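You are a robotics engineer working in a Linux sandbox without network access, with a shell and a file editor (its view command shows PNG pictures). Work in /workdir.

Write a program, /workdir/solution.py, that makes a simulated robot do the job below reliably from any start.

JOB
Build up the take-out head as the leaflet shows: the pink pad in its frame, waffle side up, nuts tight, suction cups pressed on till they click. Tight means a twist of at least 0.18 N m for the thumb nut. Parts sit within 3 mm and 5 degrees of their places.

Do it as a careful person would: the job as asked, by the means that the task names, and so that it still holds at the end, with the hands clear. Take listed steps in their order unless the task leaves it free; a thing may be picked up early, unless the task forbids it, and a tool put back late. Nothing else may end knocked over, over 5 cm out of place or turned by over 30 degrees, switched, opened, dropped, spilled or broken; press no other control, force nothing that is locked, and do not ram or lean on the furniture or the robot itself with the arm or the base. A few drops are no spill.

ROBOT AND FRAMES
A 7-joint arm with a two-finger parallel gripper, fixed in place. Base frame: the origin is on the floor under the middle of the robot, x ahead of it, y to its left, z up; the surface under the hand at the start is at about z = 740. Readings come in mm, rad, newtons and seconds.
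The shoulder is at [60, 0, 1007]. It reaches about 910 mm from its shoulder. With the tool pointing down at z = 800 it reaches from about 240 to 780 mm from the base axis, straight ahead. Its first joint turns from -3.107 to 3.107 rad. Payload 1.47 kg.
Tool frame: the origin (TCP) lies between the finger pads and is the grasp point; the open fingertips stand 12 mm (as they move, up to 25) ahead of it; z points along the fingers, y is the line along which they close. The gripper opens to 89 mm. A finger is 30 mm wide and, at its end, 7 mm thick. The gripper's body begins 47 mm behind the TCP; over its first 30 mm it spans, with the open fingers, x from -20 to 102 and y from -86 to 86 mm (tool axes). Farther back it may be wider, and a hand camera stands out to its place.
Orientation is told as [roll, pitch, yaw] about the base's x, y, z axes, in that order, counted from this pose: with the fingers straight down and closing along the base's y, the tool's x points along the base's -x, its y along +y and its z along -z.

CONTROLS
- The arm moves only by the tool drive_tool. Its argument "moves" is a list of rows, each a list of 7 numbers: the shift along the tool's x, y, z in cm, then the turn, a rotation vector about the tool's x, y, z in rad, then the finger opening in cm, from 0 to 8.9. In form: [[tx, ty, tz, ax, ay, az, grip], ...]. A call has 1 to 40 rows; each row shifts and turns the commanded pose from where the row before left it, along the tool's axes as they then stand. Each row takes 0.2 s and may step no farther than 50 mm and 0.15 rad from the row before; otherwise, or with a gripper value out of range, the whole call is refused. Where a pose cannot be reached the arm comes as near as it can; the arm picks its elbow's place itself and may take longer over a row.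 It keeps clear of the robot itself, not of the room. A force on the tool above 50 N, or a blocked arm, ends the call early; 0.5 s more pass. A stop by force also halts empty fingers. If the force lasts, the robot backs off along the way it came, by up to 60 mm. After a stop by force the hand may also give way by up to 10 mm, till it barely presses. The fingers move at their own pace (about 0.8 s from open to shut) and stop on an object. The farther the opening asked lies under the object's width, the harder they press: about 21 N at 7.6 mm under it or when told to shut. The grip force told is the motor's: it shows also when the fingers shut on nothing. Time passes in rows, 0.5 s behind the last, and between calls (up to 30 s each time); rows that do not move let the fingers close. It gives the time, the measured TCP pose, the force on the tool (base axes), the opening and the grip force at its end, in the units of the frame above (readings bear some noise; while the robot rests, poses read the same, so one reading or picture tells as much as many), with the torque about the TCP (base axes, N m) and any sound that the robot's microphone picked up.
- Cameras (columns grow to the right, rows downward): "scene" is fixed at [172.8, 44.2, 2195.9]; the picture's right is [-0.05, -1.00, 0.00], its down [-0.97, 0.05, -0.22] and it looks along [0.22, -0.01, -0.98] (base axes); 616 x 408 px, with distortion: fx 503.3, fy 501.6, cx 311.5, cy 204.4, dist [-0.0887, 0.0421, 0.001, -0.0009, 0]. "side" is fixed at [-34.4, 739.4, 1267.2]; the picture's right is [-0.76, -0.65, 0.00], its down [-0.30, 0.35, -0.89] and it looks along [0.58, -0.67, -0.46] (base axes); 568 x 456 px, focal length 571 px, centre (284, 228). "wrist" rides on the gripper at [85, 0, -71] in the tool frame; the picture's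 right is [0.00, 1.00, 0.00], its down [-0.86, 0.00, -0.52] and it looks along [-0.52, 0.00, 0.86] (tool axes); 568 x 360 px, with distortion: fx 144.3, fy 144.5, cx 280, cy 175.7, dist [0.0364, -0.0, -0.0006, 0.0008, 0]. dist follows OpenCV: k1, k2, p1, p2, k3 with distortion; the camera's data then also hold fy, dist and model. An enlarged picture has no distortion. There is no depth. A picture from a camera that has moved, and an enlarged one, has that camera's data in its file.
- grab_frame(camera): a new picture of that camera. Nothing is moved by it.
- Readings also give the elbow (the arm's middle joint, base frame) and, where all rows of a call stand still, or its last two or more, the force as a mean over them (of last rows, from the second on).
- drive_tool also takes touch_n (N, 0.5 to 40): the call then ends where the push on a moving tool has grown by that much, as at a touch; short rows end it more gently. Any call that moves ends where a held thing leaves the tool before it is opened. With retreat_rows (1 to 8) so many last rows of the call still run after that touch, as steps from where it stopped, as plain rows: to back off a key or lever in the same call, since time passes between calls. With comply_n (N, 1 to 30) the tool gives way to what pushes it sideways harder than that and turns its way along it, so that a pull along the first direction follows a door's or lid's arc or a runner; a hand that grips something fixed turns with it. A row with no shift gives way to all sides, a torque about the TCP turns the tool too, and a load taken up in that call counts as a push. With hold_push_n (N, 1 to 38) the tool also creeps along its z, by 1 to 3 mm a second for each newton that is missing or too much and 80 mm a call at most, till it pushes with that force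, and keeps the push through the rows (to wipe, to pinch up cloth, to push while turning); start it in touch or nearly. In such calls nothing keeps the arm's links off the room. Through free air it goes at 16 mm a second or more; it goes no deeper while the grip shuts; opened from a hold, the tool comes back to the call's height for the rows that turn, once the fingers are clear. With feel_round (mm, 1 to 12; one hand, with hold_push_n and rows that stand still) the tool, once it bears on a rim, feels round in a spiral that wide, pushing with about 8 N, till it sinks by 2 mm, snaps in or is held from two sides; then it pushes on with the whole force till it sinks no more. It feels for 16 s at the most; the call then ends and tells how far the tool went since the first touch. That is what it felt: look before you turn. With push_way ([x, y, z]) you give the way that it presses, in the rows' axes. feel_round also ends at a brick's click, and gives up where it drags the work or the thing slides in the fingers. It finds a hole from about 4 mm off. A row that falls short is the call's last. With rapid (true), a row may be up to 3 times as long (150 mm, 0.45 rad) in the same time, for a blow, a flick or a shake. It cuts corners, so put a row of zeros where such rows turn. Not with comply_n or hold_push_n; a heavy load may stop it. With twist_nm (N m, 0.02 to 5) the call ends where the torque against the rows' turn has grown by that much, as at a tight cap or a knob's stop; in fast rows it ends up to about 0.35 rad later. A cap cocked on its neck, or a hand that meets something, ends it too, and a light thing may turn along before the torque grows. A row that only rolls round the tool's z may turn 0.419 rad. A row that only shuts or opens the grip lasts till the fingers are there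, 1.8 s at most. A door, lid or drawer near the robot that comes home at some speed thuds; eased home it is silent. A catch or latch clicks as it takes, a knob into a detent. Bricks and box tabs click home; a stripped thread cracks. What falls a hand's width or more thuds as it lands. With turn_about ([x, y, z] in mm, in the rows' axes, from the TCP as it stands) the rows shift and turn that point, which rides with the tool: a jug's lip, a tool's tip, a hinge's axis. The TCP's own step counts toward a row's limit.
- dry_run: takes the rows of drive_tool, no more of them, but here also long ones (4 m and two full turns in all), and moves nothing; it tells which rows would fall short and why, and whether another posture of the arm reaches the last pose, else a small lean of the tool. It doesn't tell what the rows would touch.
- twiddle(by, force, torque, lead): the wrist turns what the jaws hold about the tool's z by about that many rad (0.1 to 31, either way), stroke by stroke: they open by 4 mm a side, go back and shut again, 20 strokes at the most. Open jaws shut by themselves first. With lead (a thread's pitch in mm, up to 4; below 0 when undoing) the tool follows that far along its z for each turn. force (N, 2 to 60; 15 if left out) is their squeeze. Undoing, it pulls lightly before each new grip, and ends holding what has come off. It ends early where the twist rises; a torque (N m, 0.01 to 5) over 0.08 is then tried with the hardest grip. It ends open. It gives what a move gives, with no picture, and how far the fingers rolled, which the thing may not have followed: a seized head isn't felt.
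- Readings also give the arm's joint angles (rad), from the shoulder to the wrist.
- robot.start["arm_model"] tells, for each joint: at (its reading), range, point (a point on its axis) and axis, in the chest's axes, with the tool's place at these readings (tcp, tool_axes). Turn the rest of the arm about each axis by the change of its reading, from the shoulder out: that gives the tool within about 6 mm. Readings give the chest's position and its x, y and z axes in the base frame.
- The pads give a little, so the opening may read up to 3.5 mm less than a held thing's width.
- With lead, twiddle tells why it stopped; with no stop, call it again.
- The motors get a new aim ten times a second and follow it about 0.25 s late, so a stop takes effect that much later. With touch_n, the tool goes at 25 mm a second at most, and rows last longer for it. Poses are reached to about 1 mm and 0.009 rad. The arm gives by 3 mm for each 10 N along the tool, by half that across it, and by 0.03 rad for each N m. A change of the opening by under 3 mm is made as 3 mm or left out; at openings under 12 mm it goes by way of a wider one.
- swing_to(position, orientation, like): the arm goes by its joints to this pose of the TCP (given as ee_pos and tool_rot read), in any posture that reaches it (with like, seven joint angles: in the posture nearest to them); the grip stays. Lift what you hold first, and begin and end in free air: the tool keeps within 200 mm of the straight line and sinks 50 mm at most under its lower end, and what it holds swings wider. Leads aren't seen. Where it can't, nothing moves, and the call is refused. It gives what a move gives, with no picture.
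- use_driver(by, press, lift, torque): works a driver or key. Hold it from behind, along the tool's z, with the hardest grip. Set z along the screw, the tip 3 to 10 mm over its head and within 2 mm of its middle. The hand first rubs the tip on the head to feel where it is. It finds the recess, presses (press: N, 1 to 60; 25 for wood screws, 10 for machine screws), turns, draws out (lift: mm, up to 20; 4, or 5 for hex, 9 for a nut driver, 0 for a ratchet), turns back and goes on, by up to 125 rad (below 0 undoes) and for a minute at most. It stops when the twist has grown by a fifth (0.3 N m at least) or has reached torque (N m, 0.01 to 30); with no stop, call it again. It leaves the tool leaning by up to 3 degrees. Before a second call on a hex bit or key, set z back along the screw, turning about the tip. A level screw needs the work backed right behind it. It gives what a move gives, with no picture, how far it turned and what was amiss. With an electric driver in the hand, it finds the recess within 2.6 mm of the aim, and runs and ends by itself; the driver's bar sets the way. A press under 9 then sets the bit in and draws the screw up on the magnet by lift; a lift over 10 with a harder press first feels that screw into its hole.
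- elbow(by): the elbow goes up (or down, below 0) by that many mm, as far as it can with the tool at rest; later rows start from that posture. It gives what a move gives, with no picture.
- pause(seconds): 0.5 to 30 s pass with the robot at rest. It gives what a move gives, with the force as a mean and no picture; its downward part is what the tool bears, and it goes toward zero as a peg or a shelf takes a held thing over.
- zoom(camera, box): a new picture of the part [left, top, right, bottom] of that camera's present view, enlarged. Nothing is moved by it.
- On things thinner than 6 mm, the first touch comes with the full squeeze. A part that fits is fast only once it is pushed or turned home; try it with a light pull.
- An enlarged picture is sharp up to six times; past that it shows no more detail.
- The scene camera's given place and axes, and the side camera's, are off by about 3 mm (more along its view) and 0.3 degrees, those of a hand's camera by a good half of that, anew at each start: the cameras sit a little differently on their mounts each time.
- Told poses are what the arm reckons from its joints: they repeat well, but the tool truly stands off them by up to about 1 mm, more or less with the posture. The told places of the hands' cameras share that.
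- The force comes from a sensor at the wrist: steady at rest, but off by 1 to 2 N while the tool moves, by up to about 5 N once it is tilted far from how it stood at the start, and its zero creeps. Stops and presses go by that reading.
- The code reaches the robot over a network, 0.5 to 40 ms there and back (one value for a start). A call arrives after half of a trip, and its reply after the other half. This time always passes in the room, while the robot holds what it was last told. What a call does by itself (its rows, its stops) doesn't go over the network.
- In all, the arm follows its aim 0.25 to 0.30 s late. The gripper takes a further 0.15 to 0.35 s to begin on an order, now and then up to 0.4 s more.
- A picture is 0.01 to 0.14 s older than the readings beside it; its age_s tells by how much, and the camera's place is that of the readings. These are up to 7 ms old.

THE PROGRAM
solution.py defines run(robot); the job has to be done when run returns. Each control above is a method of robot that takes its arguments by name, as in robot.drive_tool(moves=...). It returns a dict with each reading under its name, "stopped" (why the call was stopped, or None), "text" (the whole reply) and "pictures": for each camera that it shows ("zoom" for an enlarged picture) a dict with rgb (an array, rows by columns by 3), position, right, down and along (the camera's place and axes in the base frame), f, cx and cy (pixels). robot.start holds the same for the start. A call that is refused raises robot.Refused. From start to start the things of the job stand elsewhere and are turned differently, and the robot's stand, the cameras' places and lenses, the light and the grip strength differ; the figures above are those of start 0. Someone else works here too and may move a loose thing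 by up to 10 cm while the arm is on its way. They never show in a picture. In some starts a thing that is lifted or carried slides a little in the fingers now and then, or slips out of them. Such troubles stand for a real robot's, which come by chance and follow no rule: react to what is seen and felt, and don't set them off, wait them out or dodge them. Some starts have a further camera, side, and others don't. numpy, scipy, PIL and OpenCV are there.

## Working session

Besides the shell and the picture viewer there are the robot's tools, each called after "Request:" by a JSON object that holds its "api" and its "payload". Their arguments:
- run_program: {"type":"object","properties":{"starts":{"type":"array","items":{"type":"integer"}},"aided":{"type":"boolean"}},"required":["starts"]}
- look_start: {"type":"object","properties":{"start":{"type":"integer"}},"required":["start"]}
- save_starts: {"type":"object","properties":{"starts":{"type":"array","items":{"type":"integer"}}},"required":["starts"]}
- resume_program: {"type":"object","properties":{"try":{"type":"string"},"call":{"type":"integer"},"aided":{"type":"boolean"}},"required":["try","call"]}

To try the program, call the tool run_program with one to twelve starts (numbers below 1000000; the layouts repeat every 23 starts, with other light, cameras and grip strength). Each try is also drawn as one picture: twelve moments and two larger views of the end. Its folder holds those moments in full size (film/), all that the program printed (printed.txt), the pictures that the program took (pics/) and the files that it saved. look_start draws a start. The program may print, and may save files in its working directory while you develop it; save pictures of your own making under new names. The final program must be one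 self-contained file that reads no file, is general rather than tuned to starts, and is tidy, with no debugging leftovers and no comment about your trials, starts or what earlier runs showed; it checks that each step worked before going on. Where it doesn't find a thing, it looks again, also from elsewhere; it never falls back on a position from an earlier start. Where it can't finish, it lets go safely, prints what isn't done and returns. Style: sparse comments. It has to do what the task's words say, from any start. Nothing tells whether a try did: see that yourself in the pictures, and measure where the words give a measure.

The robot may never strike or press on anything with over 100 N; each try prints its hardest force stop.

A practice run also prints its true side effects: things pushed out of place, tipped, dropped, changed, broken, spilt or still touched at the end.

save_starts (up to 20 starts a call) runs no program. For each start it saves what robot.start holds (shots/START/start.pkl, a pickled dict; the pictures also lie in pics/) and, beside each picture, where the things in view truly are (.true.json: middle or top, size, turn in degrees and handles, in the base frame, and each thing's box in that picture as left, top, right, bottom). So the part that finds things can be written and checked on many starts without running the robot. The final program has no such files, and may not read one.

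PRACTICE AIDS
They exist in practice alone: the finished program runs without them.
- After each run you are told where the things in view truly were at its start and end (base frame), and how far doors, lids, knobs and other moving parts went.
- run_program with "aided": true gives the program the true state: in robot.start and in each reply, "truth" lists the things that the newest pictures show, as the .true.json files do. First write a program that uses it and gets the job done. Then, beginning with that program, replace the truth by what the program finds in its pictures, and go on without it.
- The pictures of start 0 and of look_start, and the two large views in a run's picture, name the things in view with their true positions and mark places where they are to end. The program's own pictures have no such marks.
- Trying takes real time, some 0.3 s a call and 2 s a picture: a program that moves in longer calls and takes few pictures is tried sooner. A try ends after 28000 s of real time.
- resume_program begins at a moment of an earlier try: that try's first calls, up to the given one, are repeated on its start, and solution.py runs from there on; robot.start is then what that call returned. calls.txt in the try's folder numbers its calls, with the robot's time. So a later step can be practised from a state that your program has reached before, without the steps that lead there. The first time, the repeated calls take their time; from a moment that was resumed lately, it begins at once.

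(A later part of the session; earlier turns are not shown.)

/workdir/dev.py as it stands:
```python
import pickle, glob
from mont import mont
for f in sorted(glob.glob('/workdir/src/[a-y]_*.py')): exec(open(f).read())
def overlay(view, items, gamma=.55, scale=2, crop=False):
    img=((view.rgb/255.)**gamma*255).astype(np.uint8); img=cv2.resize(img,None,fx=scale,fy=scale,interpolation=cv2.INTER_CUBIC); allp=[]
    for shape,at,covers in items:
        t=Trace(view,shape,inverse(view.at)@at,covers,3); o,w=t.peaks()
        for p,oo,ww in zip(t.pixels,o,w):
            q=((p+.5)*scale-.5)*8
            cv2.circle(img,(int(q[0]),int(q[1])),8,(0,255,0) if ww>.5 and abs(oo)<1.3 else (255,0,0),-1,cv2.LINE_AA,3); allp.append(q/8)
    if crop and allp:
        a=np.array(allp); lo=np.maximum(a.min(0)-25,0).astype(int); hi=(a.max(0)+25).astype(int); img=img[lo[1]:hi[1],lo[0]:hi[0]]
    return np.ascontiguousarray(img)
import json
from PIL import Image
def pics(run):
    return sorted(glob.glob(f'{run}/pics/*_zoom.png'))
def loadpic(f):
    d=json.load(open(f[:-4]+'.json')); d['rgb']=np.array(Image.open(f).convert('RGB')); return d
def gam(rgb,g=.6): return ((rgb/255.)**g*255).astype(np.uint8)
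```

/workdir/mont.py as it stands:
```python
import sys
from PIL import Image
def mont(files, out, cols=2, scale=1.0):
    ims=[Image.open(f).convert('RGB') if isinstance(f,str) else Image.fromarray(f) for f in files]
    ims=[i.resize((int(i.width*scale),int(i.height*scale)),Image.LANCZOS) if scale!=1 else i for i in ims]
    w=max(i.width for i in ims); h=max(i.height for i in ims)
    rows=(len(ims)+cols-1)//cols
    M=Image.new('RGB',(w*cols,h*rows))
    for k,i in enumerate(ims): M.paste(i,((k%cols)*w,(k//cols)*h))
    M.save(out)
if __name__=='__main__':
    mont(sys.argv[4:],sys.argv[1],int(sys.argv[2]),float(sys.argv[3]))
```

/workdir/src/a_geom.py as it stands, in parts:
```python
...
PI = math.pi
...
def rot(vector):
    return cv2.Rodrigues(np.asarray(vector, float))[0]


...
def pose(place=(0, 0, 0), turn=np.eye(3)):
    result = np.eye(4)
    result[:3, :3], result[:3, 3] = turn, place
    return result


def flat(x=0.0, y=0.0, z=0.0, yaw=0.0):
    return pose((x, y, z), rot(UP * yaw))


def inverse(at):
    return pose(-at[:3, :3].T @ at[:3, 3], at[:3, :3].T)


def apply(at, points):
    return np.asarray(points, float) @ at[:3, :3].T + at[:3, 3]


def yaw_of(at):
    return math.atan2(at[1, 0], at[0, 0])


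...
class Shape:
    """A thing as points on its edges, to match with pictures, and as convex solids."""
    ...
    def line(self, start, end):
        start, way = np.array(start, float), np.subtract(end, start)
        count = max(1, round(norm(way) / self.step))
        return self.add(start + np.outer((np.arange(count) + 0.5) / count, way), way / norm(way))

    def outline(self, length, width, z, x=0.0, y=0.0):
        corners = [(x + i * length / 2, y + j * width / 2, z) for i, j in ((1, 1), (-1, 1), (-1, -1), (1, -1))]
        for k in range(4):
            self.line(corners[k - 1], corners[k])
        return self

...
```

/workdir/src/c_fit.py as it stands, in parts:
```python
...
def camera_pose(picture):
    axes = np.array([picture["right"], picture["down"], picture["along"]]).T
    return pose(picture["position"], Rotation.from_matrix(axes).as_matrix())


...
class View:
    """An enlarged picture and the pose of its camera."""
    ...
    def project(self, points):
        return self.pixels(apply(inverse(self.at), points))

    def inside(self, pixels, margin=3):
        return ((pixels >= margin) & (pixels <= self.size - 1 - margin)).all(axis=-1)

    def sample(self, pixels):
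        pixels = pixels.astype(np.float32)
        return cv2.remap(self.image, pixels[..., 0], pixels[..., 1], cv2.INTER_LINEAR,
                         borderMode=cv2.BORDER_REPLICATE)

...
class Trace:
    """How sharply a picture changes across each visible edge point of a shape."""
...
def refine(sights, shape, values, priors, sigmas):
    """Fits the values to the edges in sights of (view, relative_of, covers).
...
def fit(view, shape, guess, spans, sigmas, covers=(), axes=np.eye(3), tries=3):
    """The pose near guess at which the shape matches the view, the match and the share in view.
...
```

View /workdir/tmp/a.png

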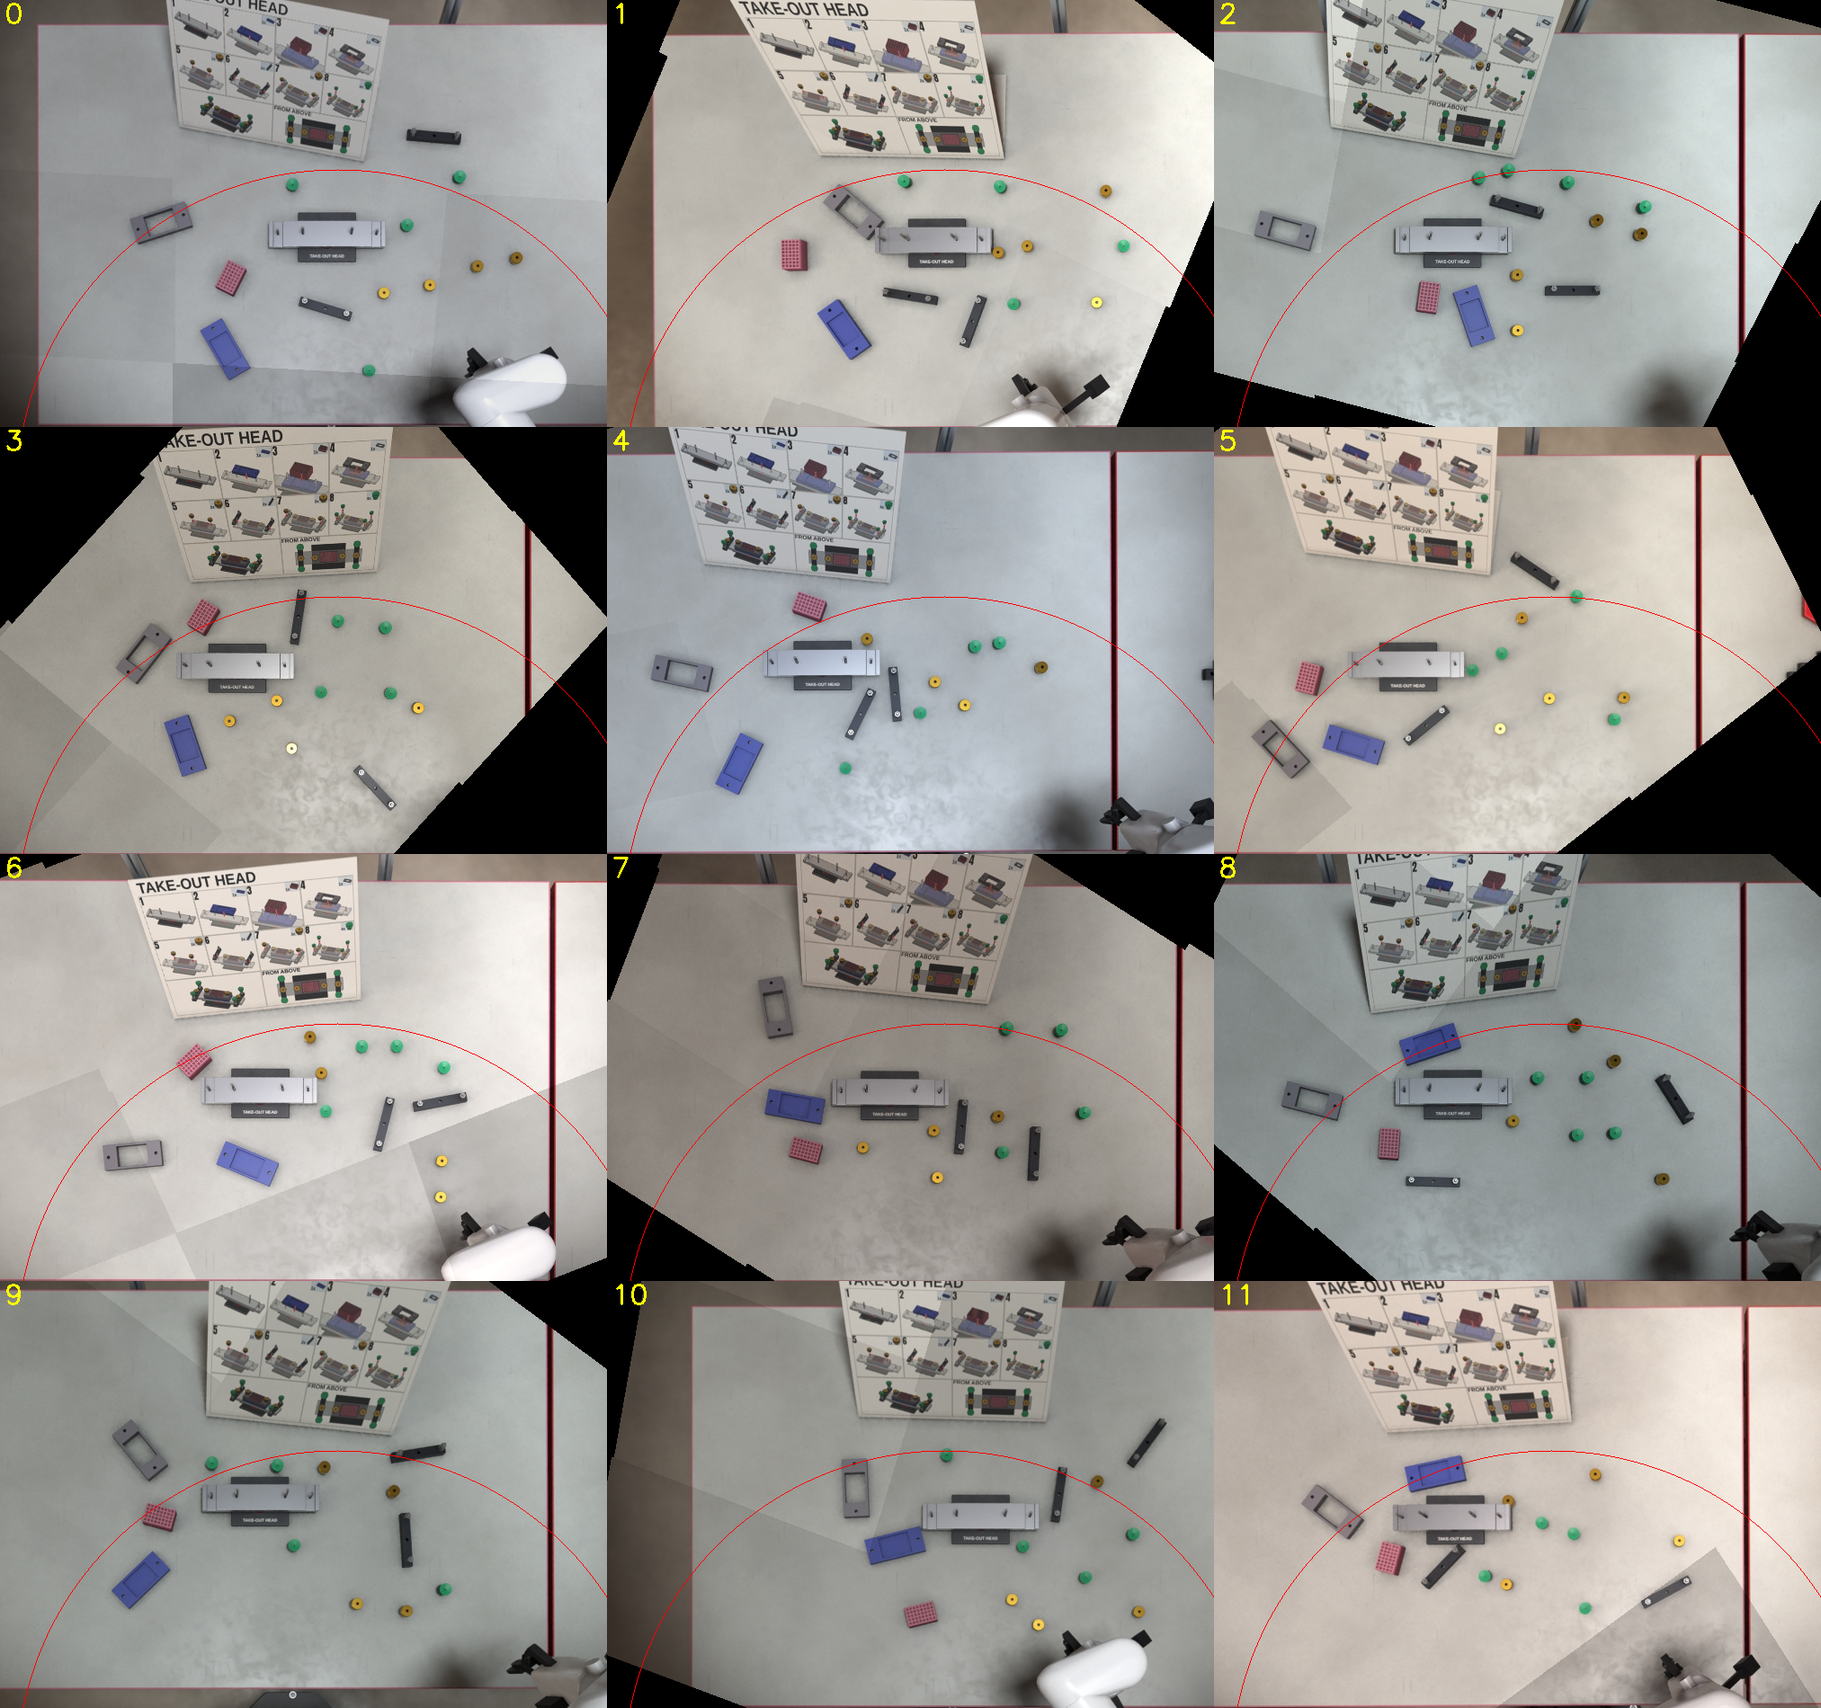

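```bash
cd /workdir && grep -l leaflet -r shots runs/*/pics start0 2>/dev/null | head; python - <<'E'
import json,glob
for f in glob.glob('/workdir/shots/*/pics/*.true.json'):
    for t in json.load(open(f))['things']:
        if 'leaf' in t['name']: print(f[15:],t)
E
cat > t5.py <<'E'
from dev import *
ims=[]
def rect(pic,at,dist=False):
    u,v=np.meshgrid(np.arange(-240,240,.6),np.arange(330,-30,-.6))
    P=apply(at,np.dstack([u,v,0*u])); c=apply(inverse(camera_pose(pic)),P).reshape(-1,3)
    K=np.array([[pic['f'],0,pic['cx']-.5],[0,pic.get('fy',pic['f']),pic['cy']-.5],[0,0,1]])
    px=cv2.projectPoints(c,np.zeros(3),np.zeros(3),K,np.array(pic.get('dist') if pic.get('dist') is not None else np.zeros(5),float))[0].reshape(u.shape+(2,)).astype(np.float32)
    im=cv2.remap(pic['rgb'],px[...,0],px[...,1],cv2.INTER_CUBIC)
    for x in range(-200,201,50): cv2.line(im,(int((x+240)/.6),590),(int((x+240)/.6),600),(255,0,0))
    for y in range(0,301,50): cv2.line(im,(0,int((330-y)/.6)),(12,int((330-y)/.6)),(255,0,0))
    return im
st=pickle.load(open('shots/0/start.pkl','rb'))
L=pickle.load(open('runs/004_start0/log.pkl','rb'))
lean=math.radians(26)
at=flat(924,126,873,math.radians(-100))@pose((0,0,0),rot((PI/2-lean,0,0)))@flat(0,-148.5,0)
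print(at)
mont([rect(L[0][2],at),rect(st['pictures']['side'],at),rect(L[-1][2],at),rect(st['pictures']['wrist'],at)],'tmp/o.png',2)
E
python t5.py
```

```text
[[-1.73648178e-01  4.31711304e-01 -8.85139345e-01  8.59890871e+02]
 [-9.84807753e-01 -7.61223508e-02  1.56073948e-01  1.37304169e+02]
 [ 0.00000000e+00  8.98794046e-01  4.38371147e-01  7.39529084e+02]
 [ 0.00000000e+00  0.00000000e+00  0.00000000e+00  1.00000000e+00]]
```

View /workdir/tmp/o.png

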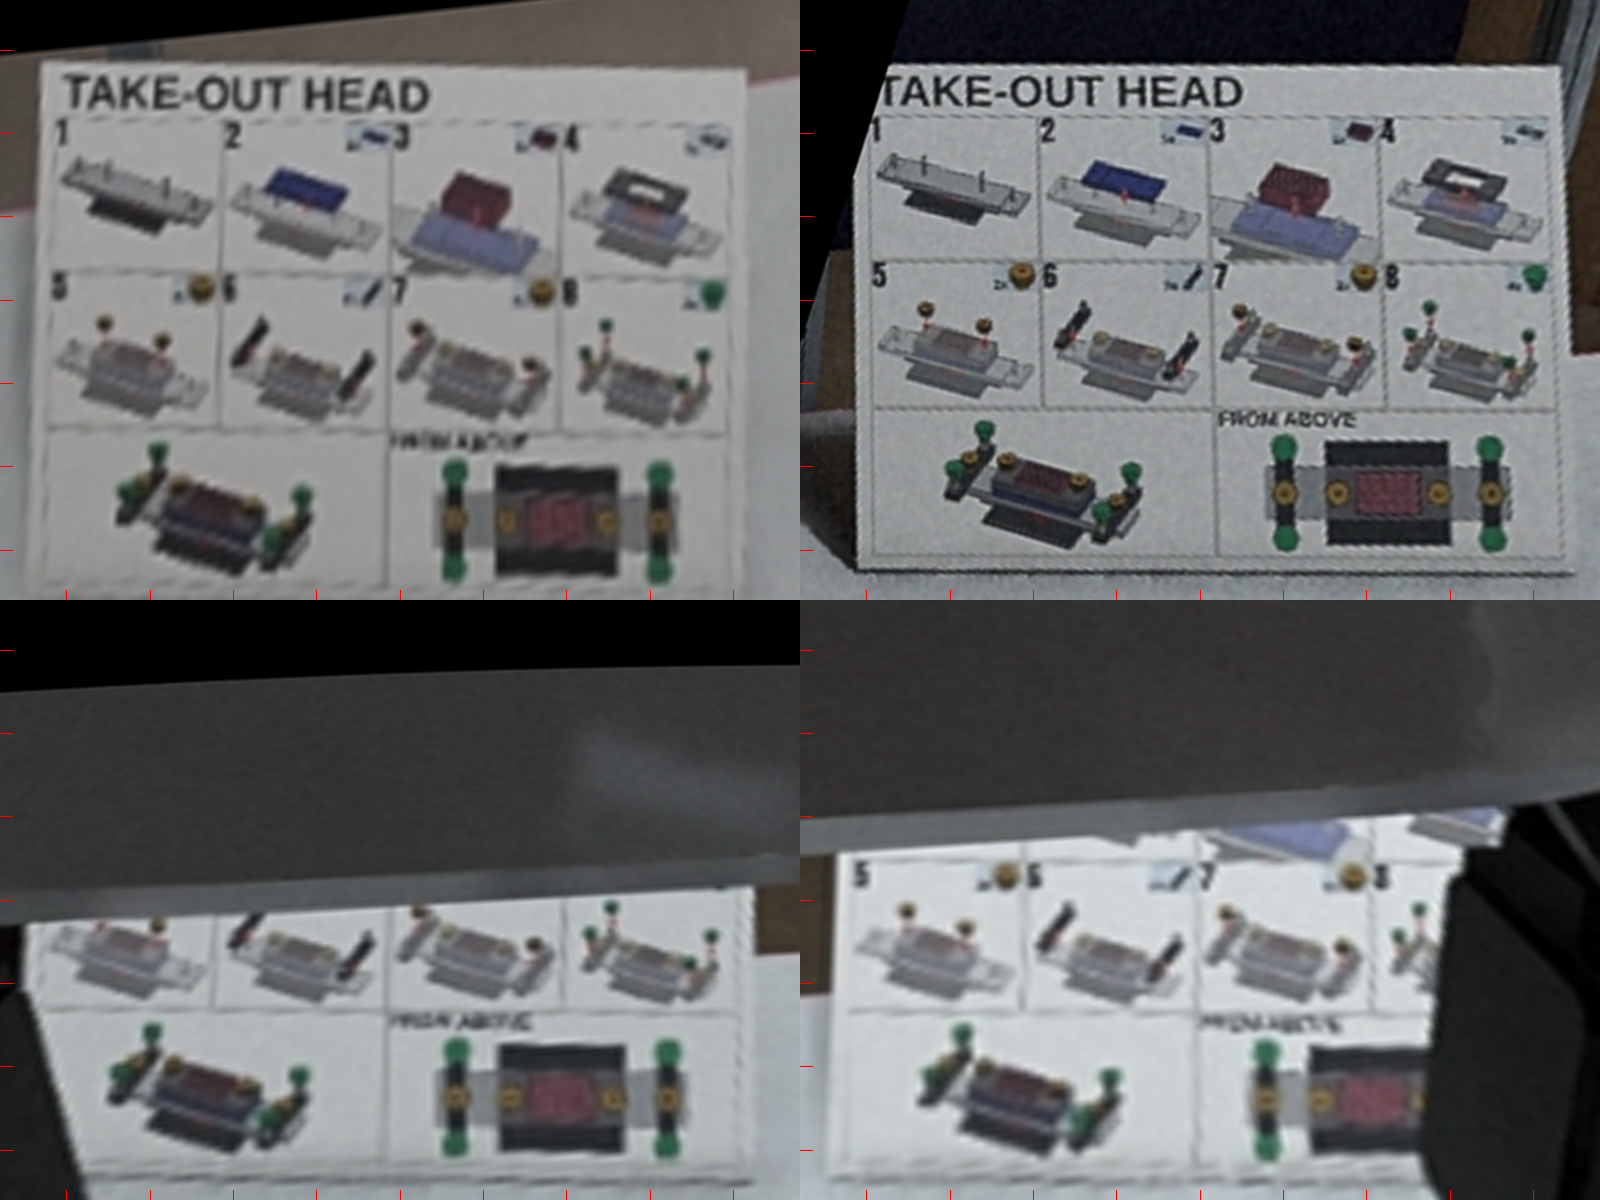

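```bash
cd /workdir && cat > t6.py <<'E'
from dev import *
def leaflet_shape():
    shape = Shape(7.0).outline(420, 297, 0, 0, 148.5).outline(406, 258, 0, 0, 137).outline(406, 86, 0, 0, 137)
    shape.outline(203, 172, 0, 0, 180).line((0, 8, 0), (0, 266, 0))
    return shape.outline(73, 63, 0, 101.5, 46)
S=leaflet_shape()
def undist(pic,k=1.5):
    h,w=pic['rgb'].shape[:2]
    K=np.array([[pic['f'],0,pic['cx']-.5],[0,pic.get('fy',pic['f']),pic['cy']-.5],[0,0,1]])
    K2=np.array([[pic['f']*k,0,w*k/2-.5],[0,pic['f']*k,h*k/2-.5],[0,0,1]])
    m=cv2.initUndistortRectifyMap(K,np.array(pic.get('dist') if pic.get('dist') is not None else np.zeros(5),float),None,K2,(int(w*k),int(h*k)),cv2.CV_32FC1)
    return View(dict(rgb=cv2.remap(pic['rgb'],*m,cv2.INTER_CUBIC),f=pic['f']*k,cx=w*k/2,cy=h*k/2),camera_pose(pic))
if __name__=='__main__':
  import time
  ims=[]
  for s in range(12):
    st=pickle.load(open(f'shots/{s}/start.pkl','rb')); L=pickle.load(open(f'runs/004_start{s}/log.pkl','rb'))
    v=undist(L[0][2],1)
    t=time.time()
    res=[fit(v,S,flat(830,150,740,-PI/2+a)@pose((0,0,0),rot((PI/2-.45,0,0))),[120,400,0,0,0,.15],[100,100,.5,0,0,.2]) for a in (-.25,0,.25)]
    at,m,sh=max(res,key=lambda r:r[1])
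    vs=[View(p,camera_pose(p)) for tag,r,p in L if tag=='tile']+([undist(st['pictures']['side'],1)] if 'side' in st['pictures'] else [])
    def P(x): return flat(x[0],x[1],x[2],x[3])@pose((0,0,0),rot((PI/2-x[4],0,0)))
    x0=np.array([*at[:3,3],yaw_of(at),.45])
    x,m2,_=refine([(w,lambda x,w=w:inverse(w.at)@P(x),[]) for w in vs],S,x0,x0,[20,20,5,.1,.1])
    print(s,at[:3,3].round(),round(math.degrees(yaw_of(at))),[round(r[1],2) for r in res],round(sh,2),round(time.time()-t,1),len(vs),x.round(2),round(m2,2))
    if s in(0,1,5,9):
        ims.append(overlay(v,[(S,at,[])],1,2,True))
        w=max(vs[:9],key=lambda w:len(Trace(w,S,inverse(w.at)@P(x),[],2).points)); ims.append(overlay(w,[(S,P(x),[])],1,1.3,True))
  mont(ims,'tmp/o.png',4,.8)
E
python t6.py
```

```text
0 [849. 148. 740.] -100 [np.float64(0.64), np.float64(0.65), np.float64(0.52)] 0.98 2.5 10 [ 8.4747e+02  1.4629e+02  7.3871e+02 -1.7400e+00  4.7000e-01] 0.53
1 [822.  79. 740.] -91 [np.float64(0.67), np.float64(0.68), np.float64(0.63)] 1.0 2.6 10 [ 8.2056e+02  7.8420e+01  7.4191e+02 -1.5900e+00  4.5000e-01] 0.62
2 [854. 286. 740.] -101 [np.float64(0.69), np.float64(0.71), np.float64(0.46)] 1.0 2.5 10 [ 8.5319e+02  2.8556e+02  7.3922e+02 -1.7500e+00  4.7000e-01] 0.52
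3 [840. 118. 740.] -86 [np.float64(0.61), np.float64(0.67), np.float64(0.71)] 0.95 2.3 10 [ 8.3998e+02  1.1855e+02  7.3919e+02 -1.5000e+00  4.5000e-01] 0.56
4 [844. 330. 740.] -96 [np.float64(0.77), np.float64(0.73), np.float64(0.54)] 0.94 2.1 10 [ 8.4228e+02  3.2902e+02  7.4325e+02 -1.6700e+00  4.5000e-01] 0.58
5 [869. 342. 740.] -97 [np.float64(0.64), np.float64(0.66), np.float64(0.47)] 0.98 2.3 10 [ 8.6999e+02  3.4342e+02  7.3899e+02 -1.7000e+00  4.5000e-01] 0.65
6 [823. 158. 740.] -84 [np.float64(0.56), np.float64(0.75), np.float64(0.73)] 1.0 2.5 10 [ 8.2260e+02  1.5694e+02  7.4147e+02 -1.4600e+00  4.6000e-01] 0.61
7 [858. 109. 740.] -97 [np.float64(0.74), np.float64(0.72), np.float64(0.52)] 0.97 2.3 10 [ 8.5525e+02  1.0872e+02  7.4325e+02 -1.6900e+00  4.6000e-01] 0.66
8 [845. 197. 740.] -83 [np.float64(0.51), np.float64(0.69), np.float64(0.72)] 1.0 3.3 10 [ 8.4330e+02  1.9613e+02  7.4048e+02 -1.4500e+00  4.7000e-01] 0.57
9 [850.  85. 740.] -97 [np.float64(0.59), np.float64(0.62), np.float64(0.53)] 0.99 2.2 10 [ 8.4882e+02  8.3370e+01  7.4126e+02 -1.6800e+00  4.6000e-01] 0.6
10 [862. -16. 740.] -92 [np.float64(0.63), np.float64(0.67), np.float64(0.55)] 1.0 2.8 10 [ 8.6325e+02 -1.6010e+01  7.3826e+02 -1.6000e+00  4.6000e-01] 0.61
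11 [846. 166. 740.] -88 [np.float64(0.55), np.float64(0.61), np.float64(0.61)] 1.0 2.2 10 [ 8.4567e+02  1.6655e+02  7.3909e+02 -1.5200e+00  4.6000e-01] 0.55
```

View /workdir/tmp/o.png

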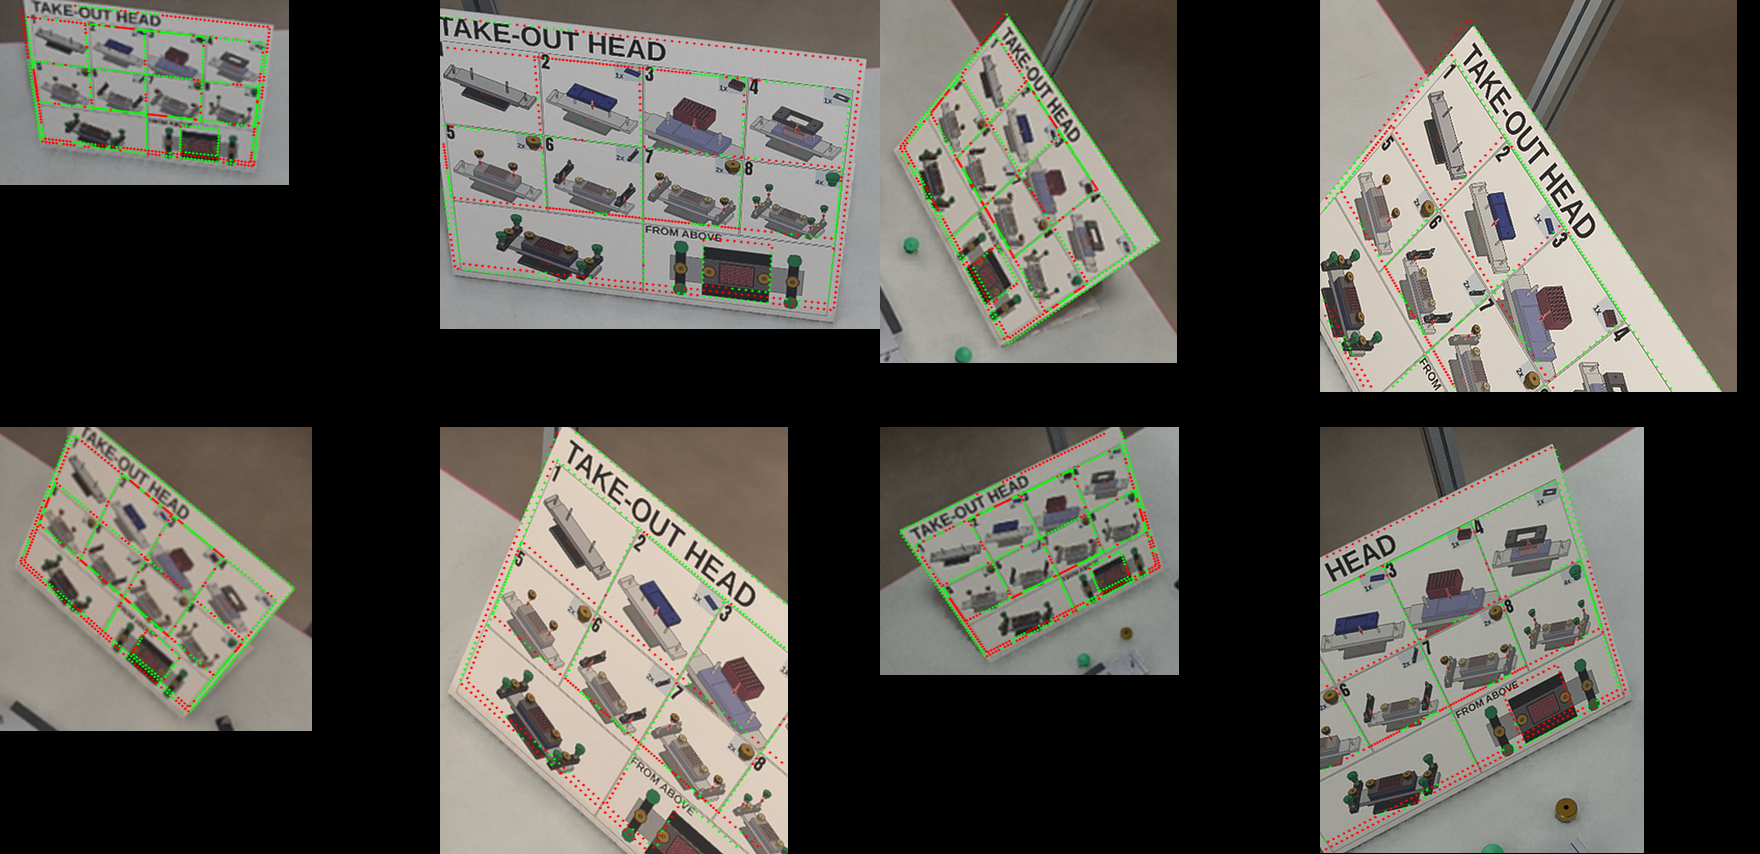

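```bash
cd /workdir && cat > t7.py <<'E'
from t6 import *
from scipy.optimize import minimize
ims=[]
for s,x,y,yaw in ((0,849,148,-100),(6,823,158,-84),(9,850,85,-97),(1,822,79,-91)):
    st=pickle.load(open(f'shots/{s}/start.pkl','rb')); L=pickle.load(open(f'runs/004_start{s}/log.pkl','rb'))
    vs=[View(p,camera_pose(p)) for tag,r,p in L if tag=='tile']
    def P(q): return flat(x,y,740,math.radians(yaw)+q[2]/200)@flat(0,q[0])@pose((0,0,0),rot((PI/2-.45-q[1]/200,0,0)))
    a=max(vs,key=lambda w:len(Trace(w,S,inverse(w.at)@P([0,0,0]),[],2).points)); b=undist(st['pictures']['side'],1)
    def rect(v,at,r=1.):
        u,w=np.meshgrid(np.arange(-240,240,r),np.arange(340,-20,-r)); px=v.project(apply(at,np.dstack([u,w,0*u])))
        return v.sample(px),v.inside(px)&(abs(u)<200)&(w>15)&(w<290)
    def cost(q,sg):
        (i,m),(j,n)=rect(a,P(q)),rect(b,P(q)); m&=n
        i,j=[cv2.GaussianBlur(k.mean(2),(0,0),sg)-cv2.GaussianBlur(k.mean(2),(0,0),4*sg) for k in (i,j)]
        return -np.corrcoef(i[m],j[m])[0,1]
    q=[-10,0,0]
    for sg in (5,1.5): r=minimize(cost,q,args=(sg,),method='Nelder-Mead',options=dict(initial_simplex=np.vstack([q,q+np.eye(3)*sg*1.5]),xatol=.2,fatol=1e-3)); q=r.x
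    print(s,q.round(1),'lean',.45+q[1]/200,r.fun)
    im=rect(a,P(q),.6)[0].astype(np.uint8)
    for k in range(-200,201,50): cv2.line(im,(int((k+240)/.6),590),(int((k+240)/.6),600),(255,0,0))
    for k in range(0,301,50): cv2.line(im,(0,int((340-k)/.6)),(12,int((340-k)/.6)),(255,0,0))
    ims.append(im)
mont(ims,'tmp/o.png',2)
E
python t7.py
```

```text
0 [-17.8  17.1  -2.7] lean 0.5352717539358629 -0.3419549886811717
6 [-11.7  13.6  -0.7] lean 0.5180623729156203 -0.5537662884947181
9 [-16.3  15.4   1.9] lean 0.5271749173112408 -0.2399275832069877
1 [-22.6  11.6  -2.4] lean 0.5079332068089676 -0.2578441274538897
```

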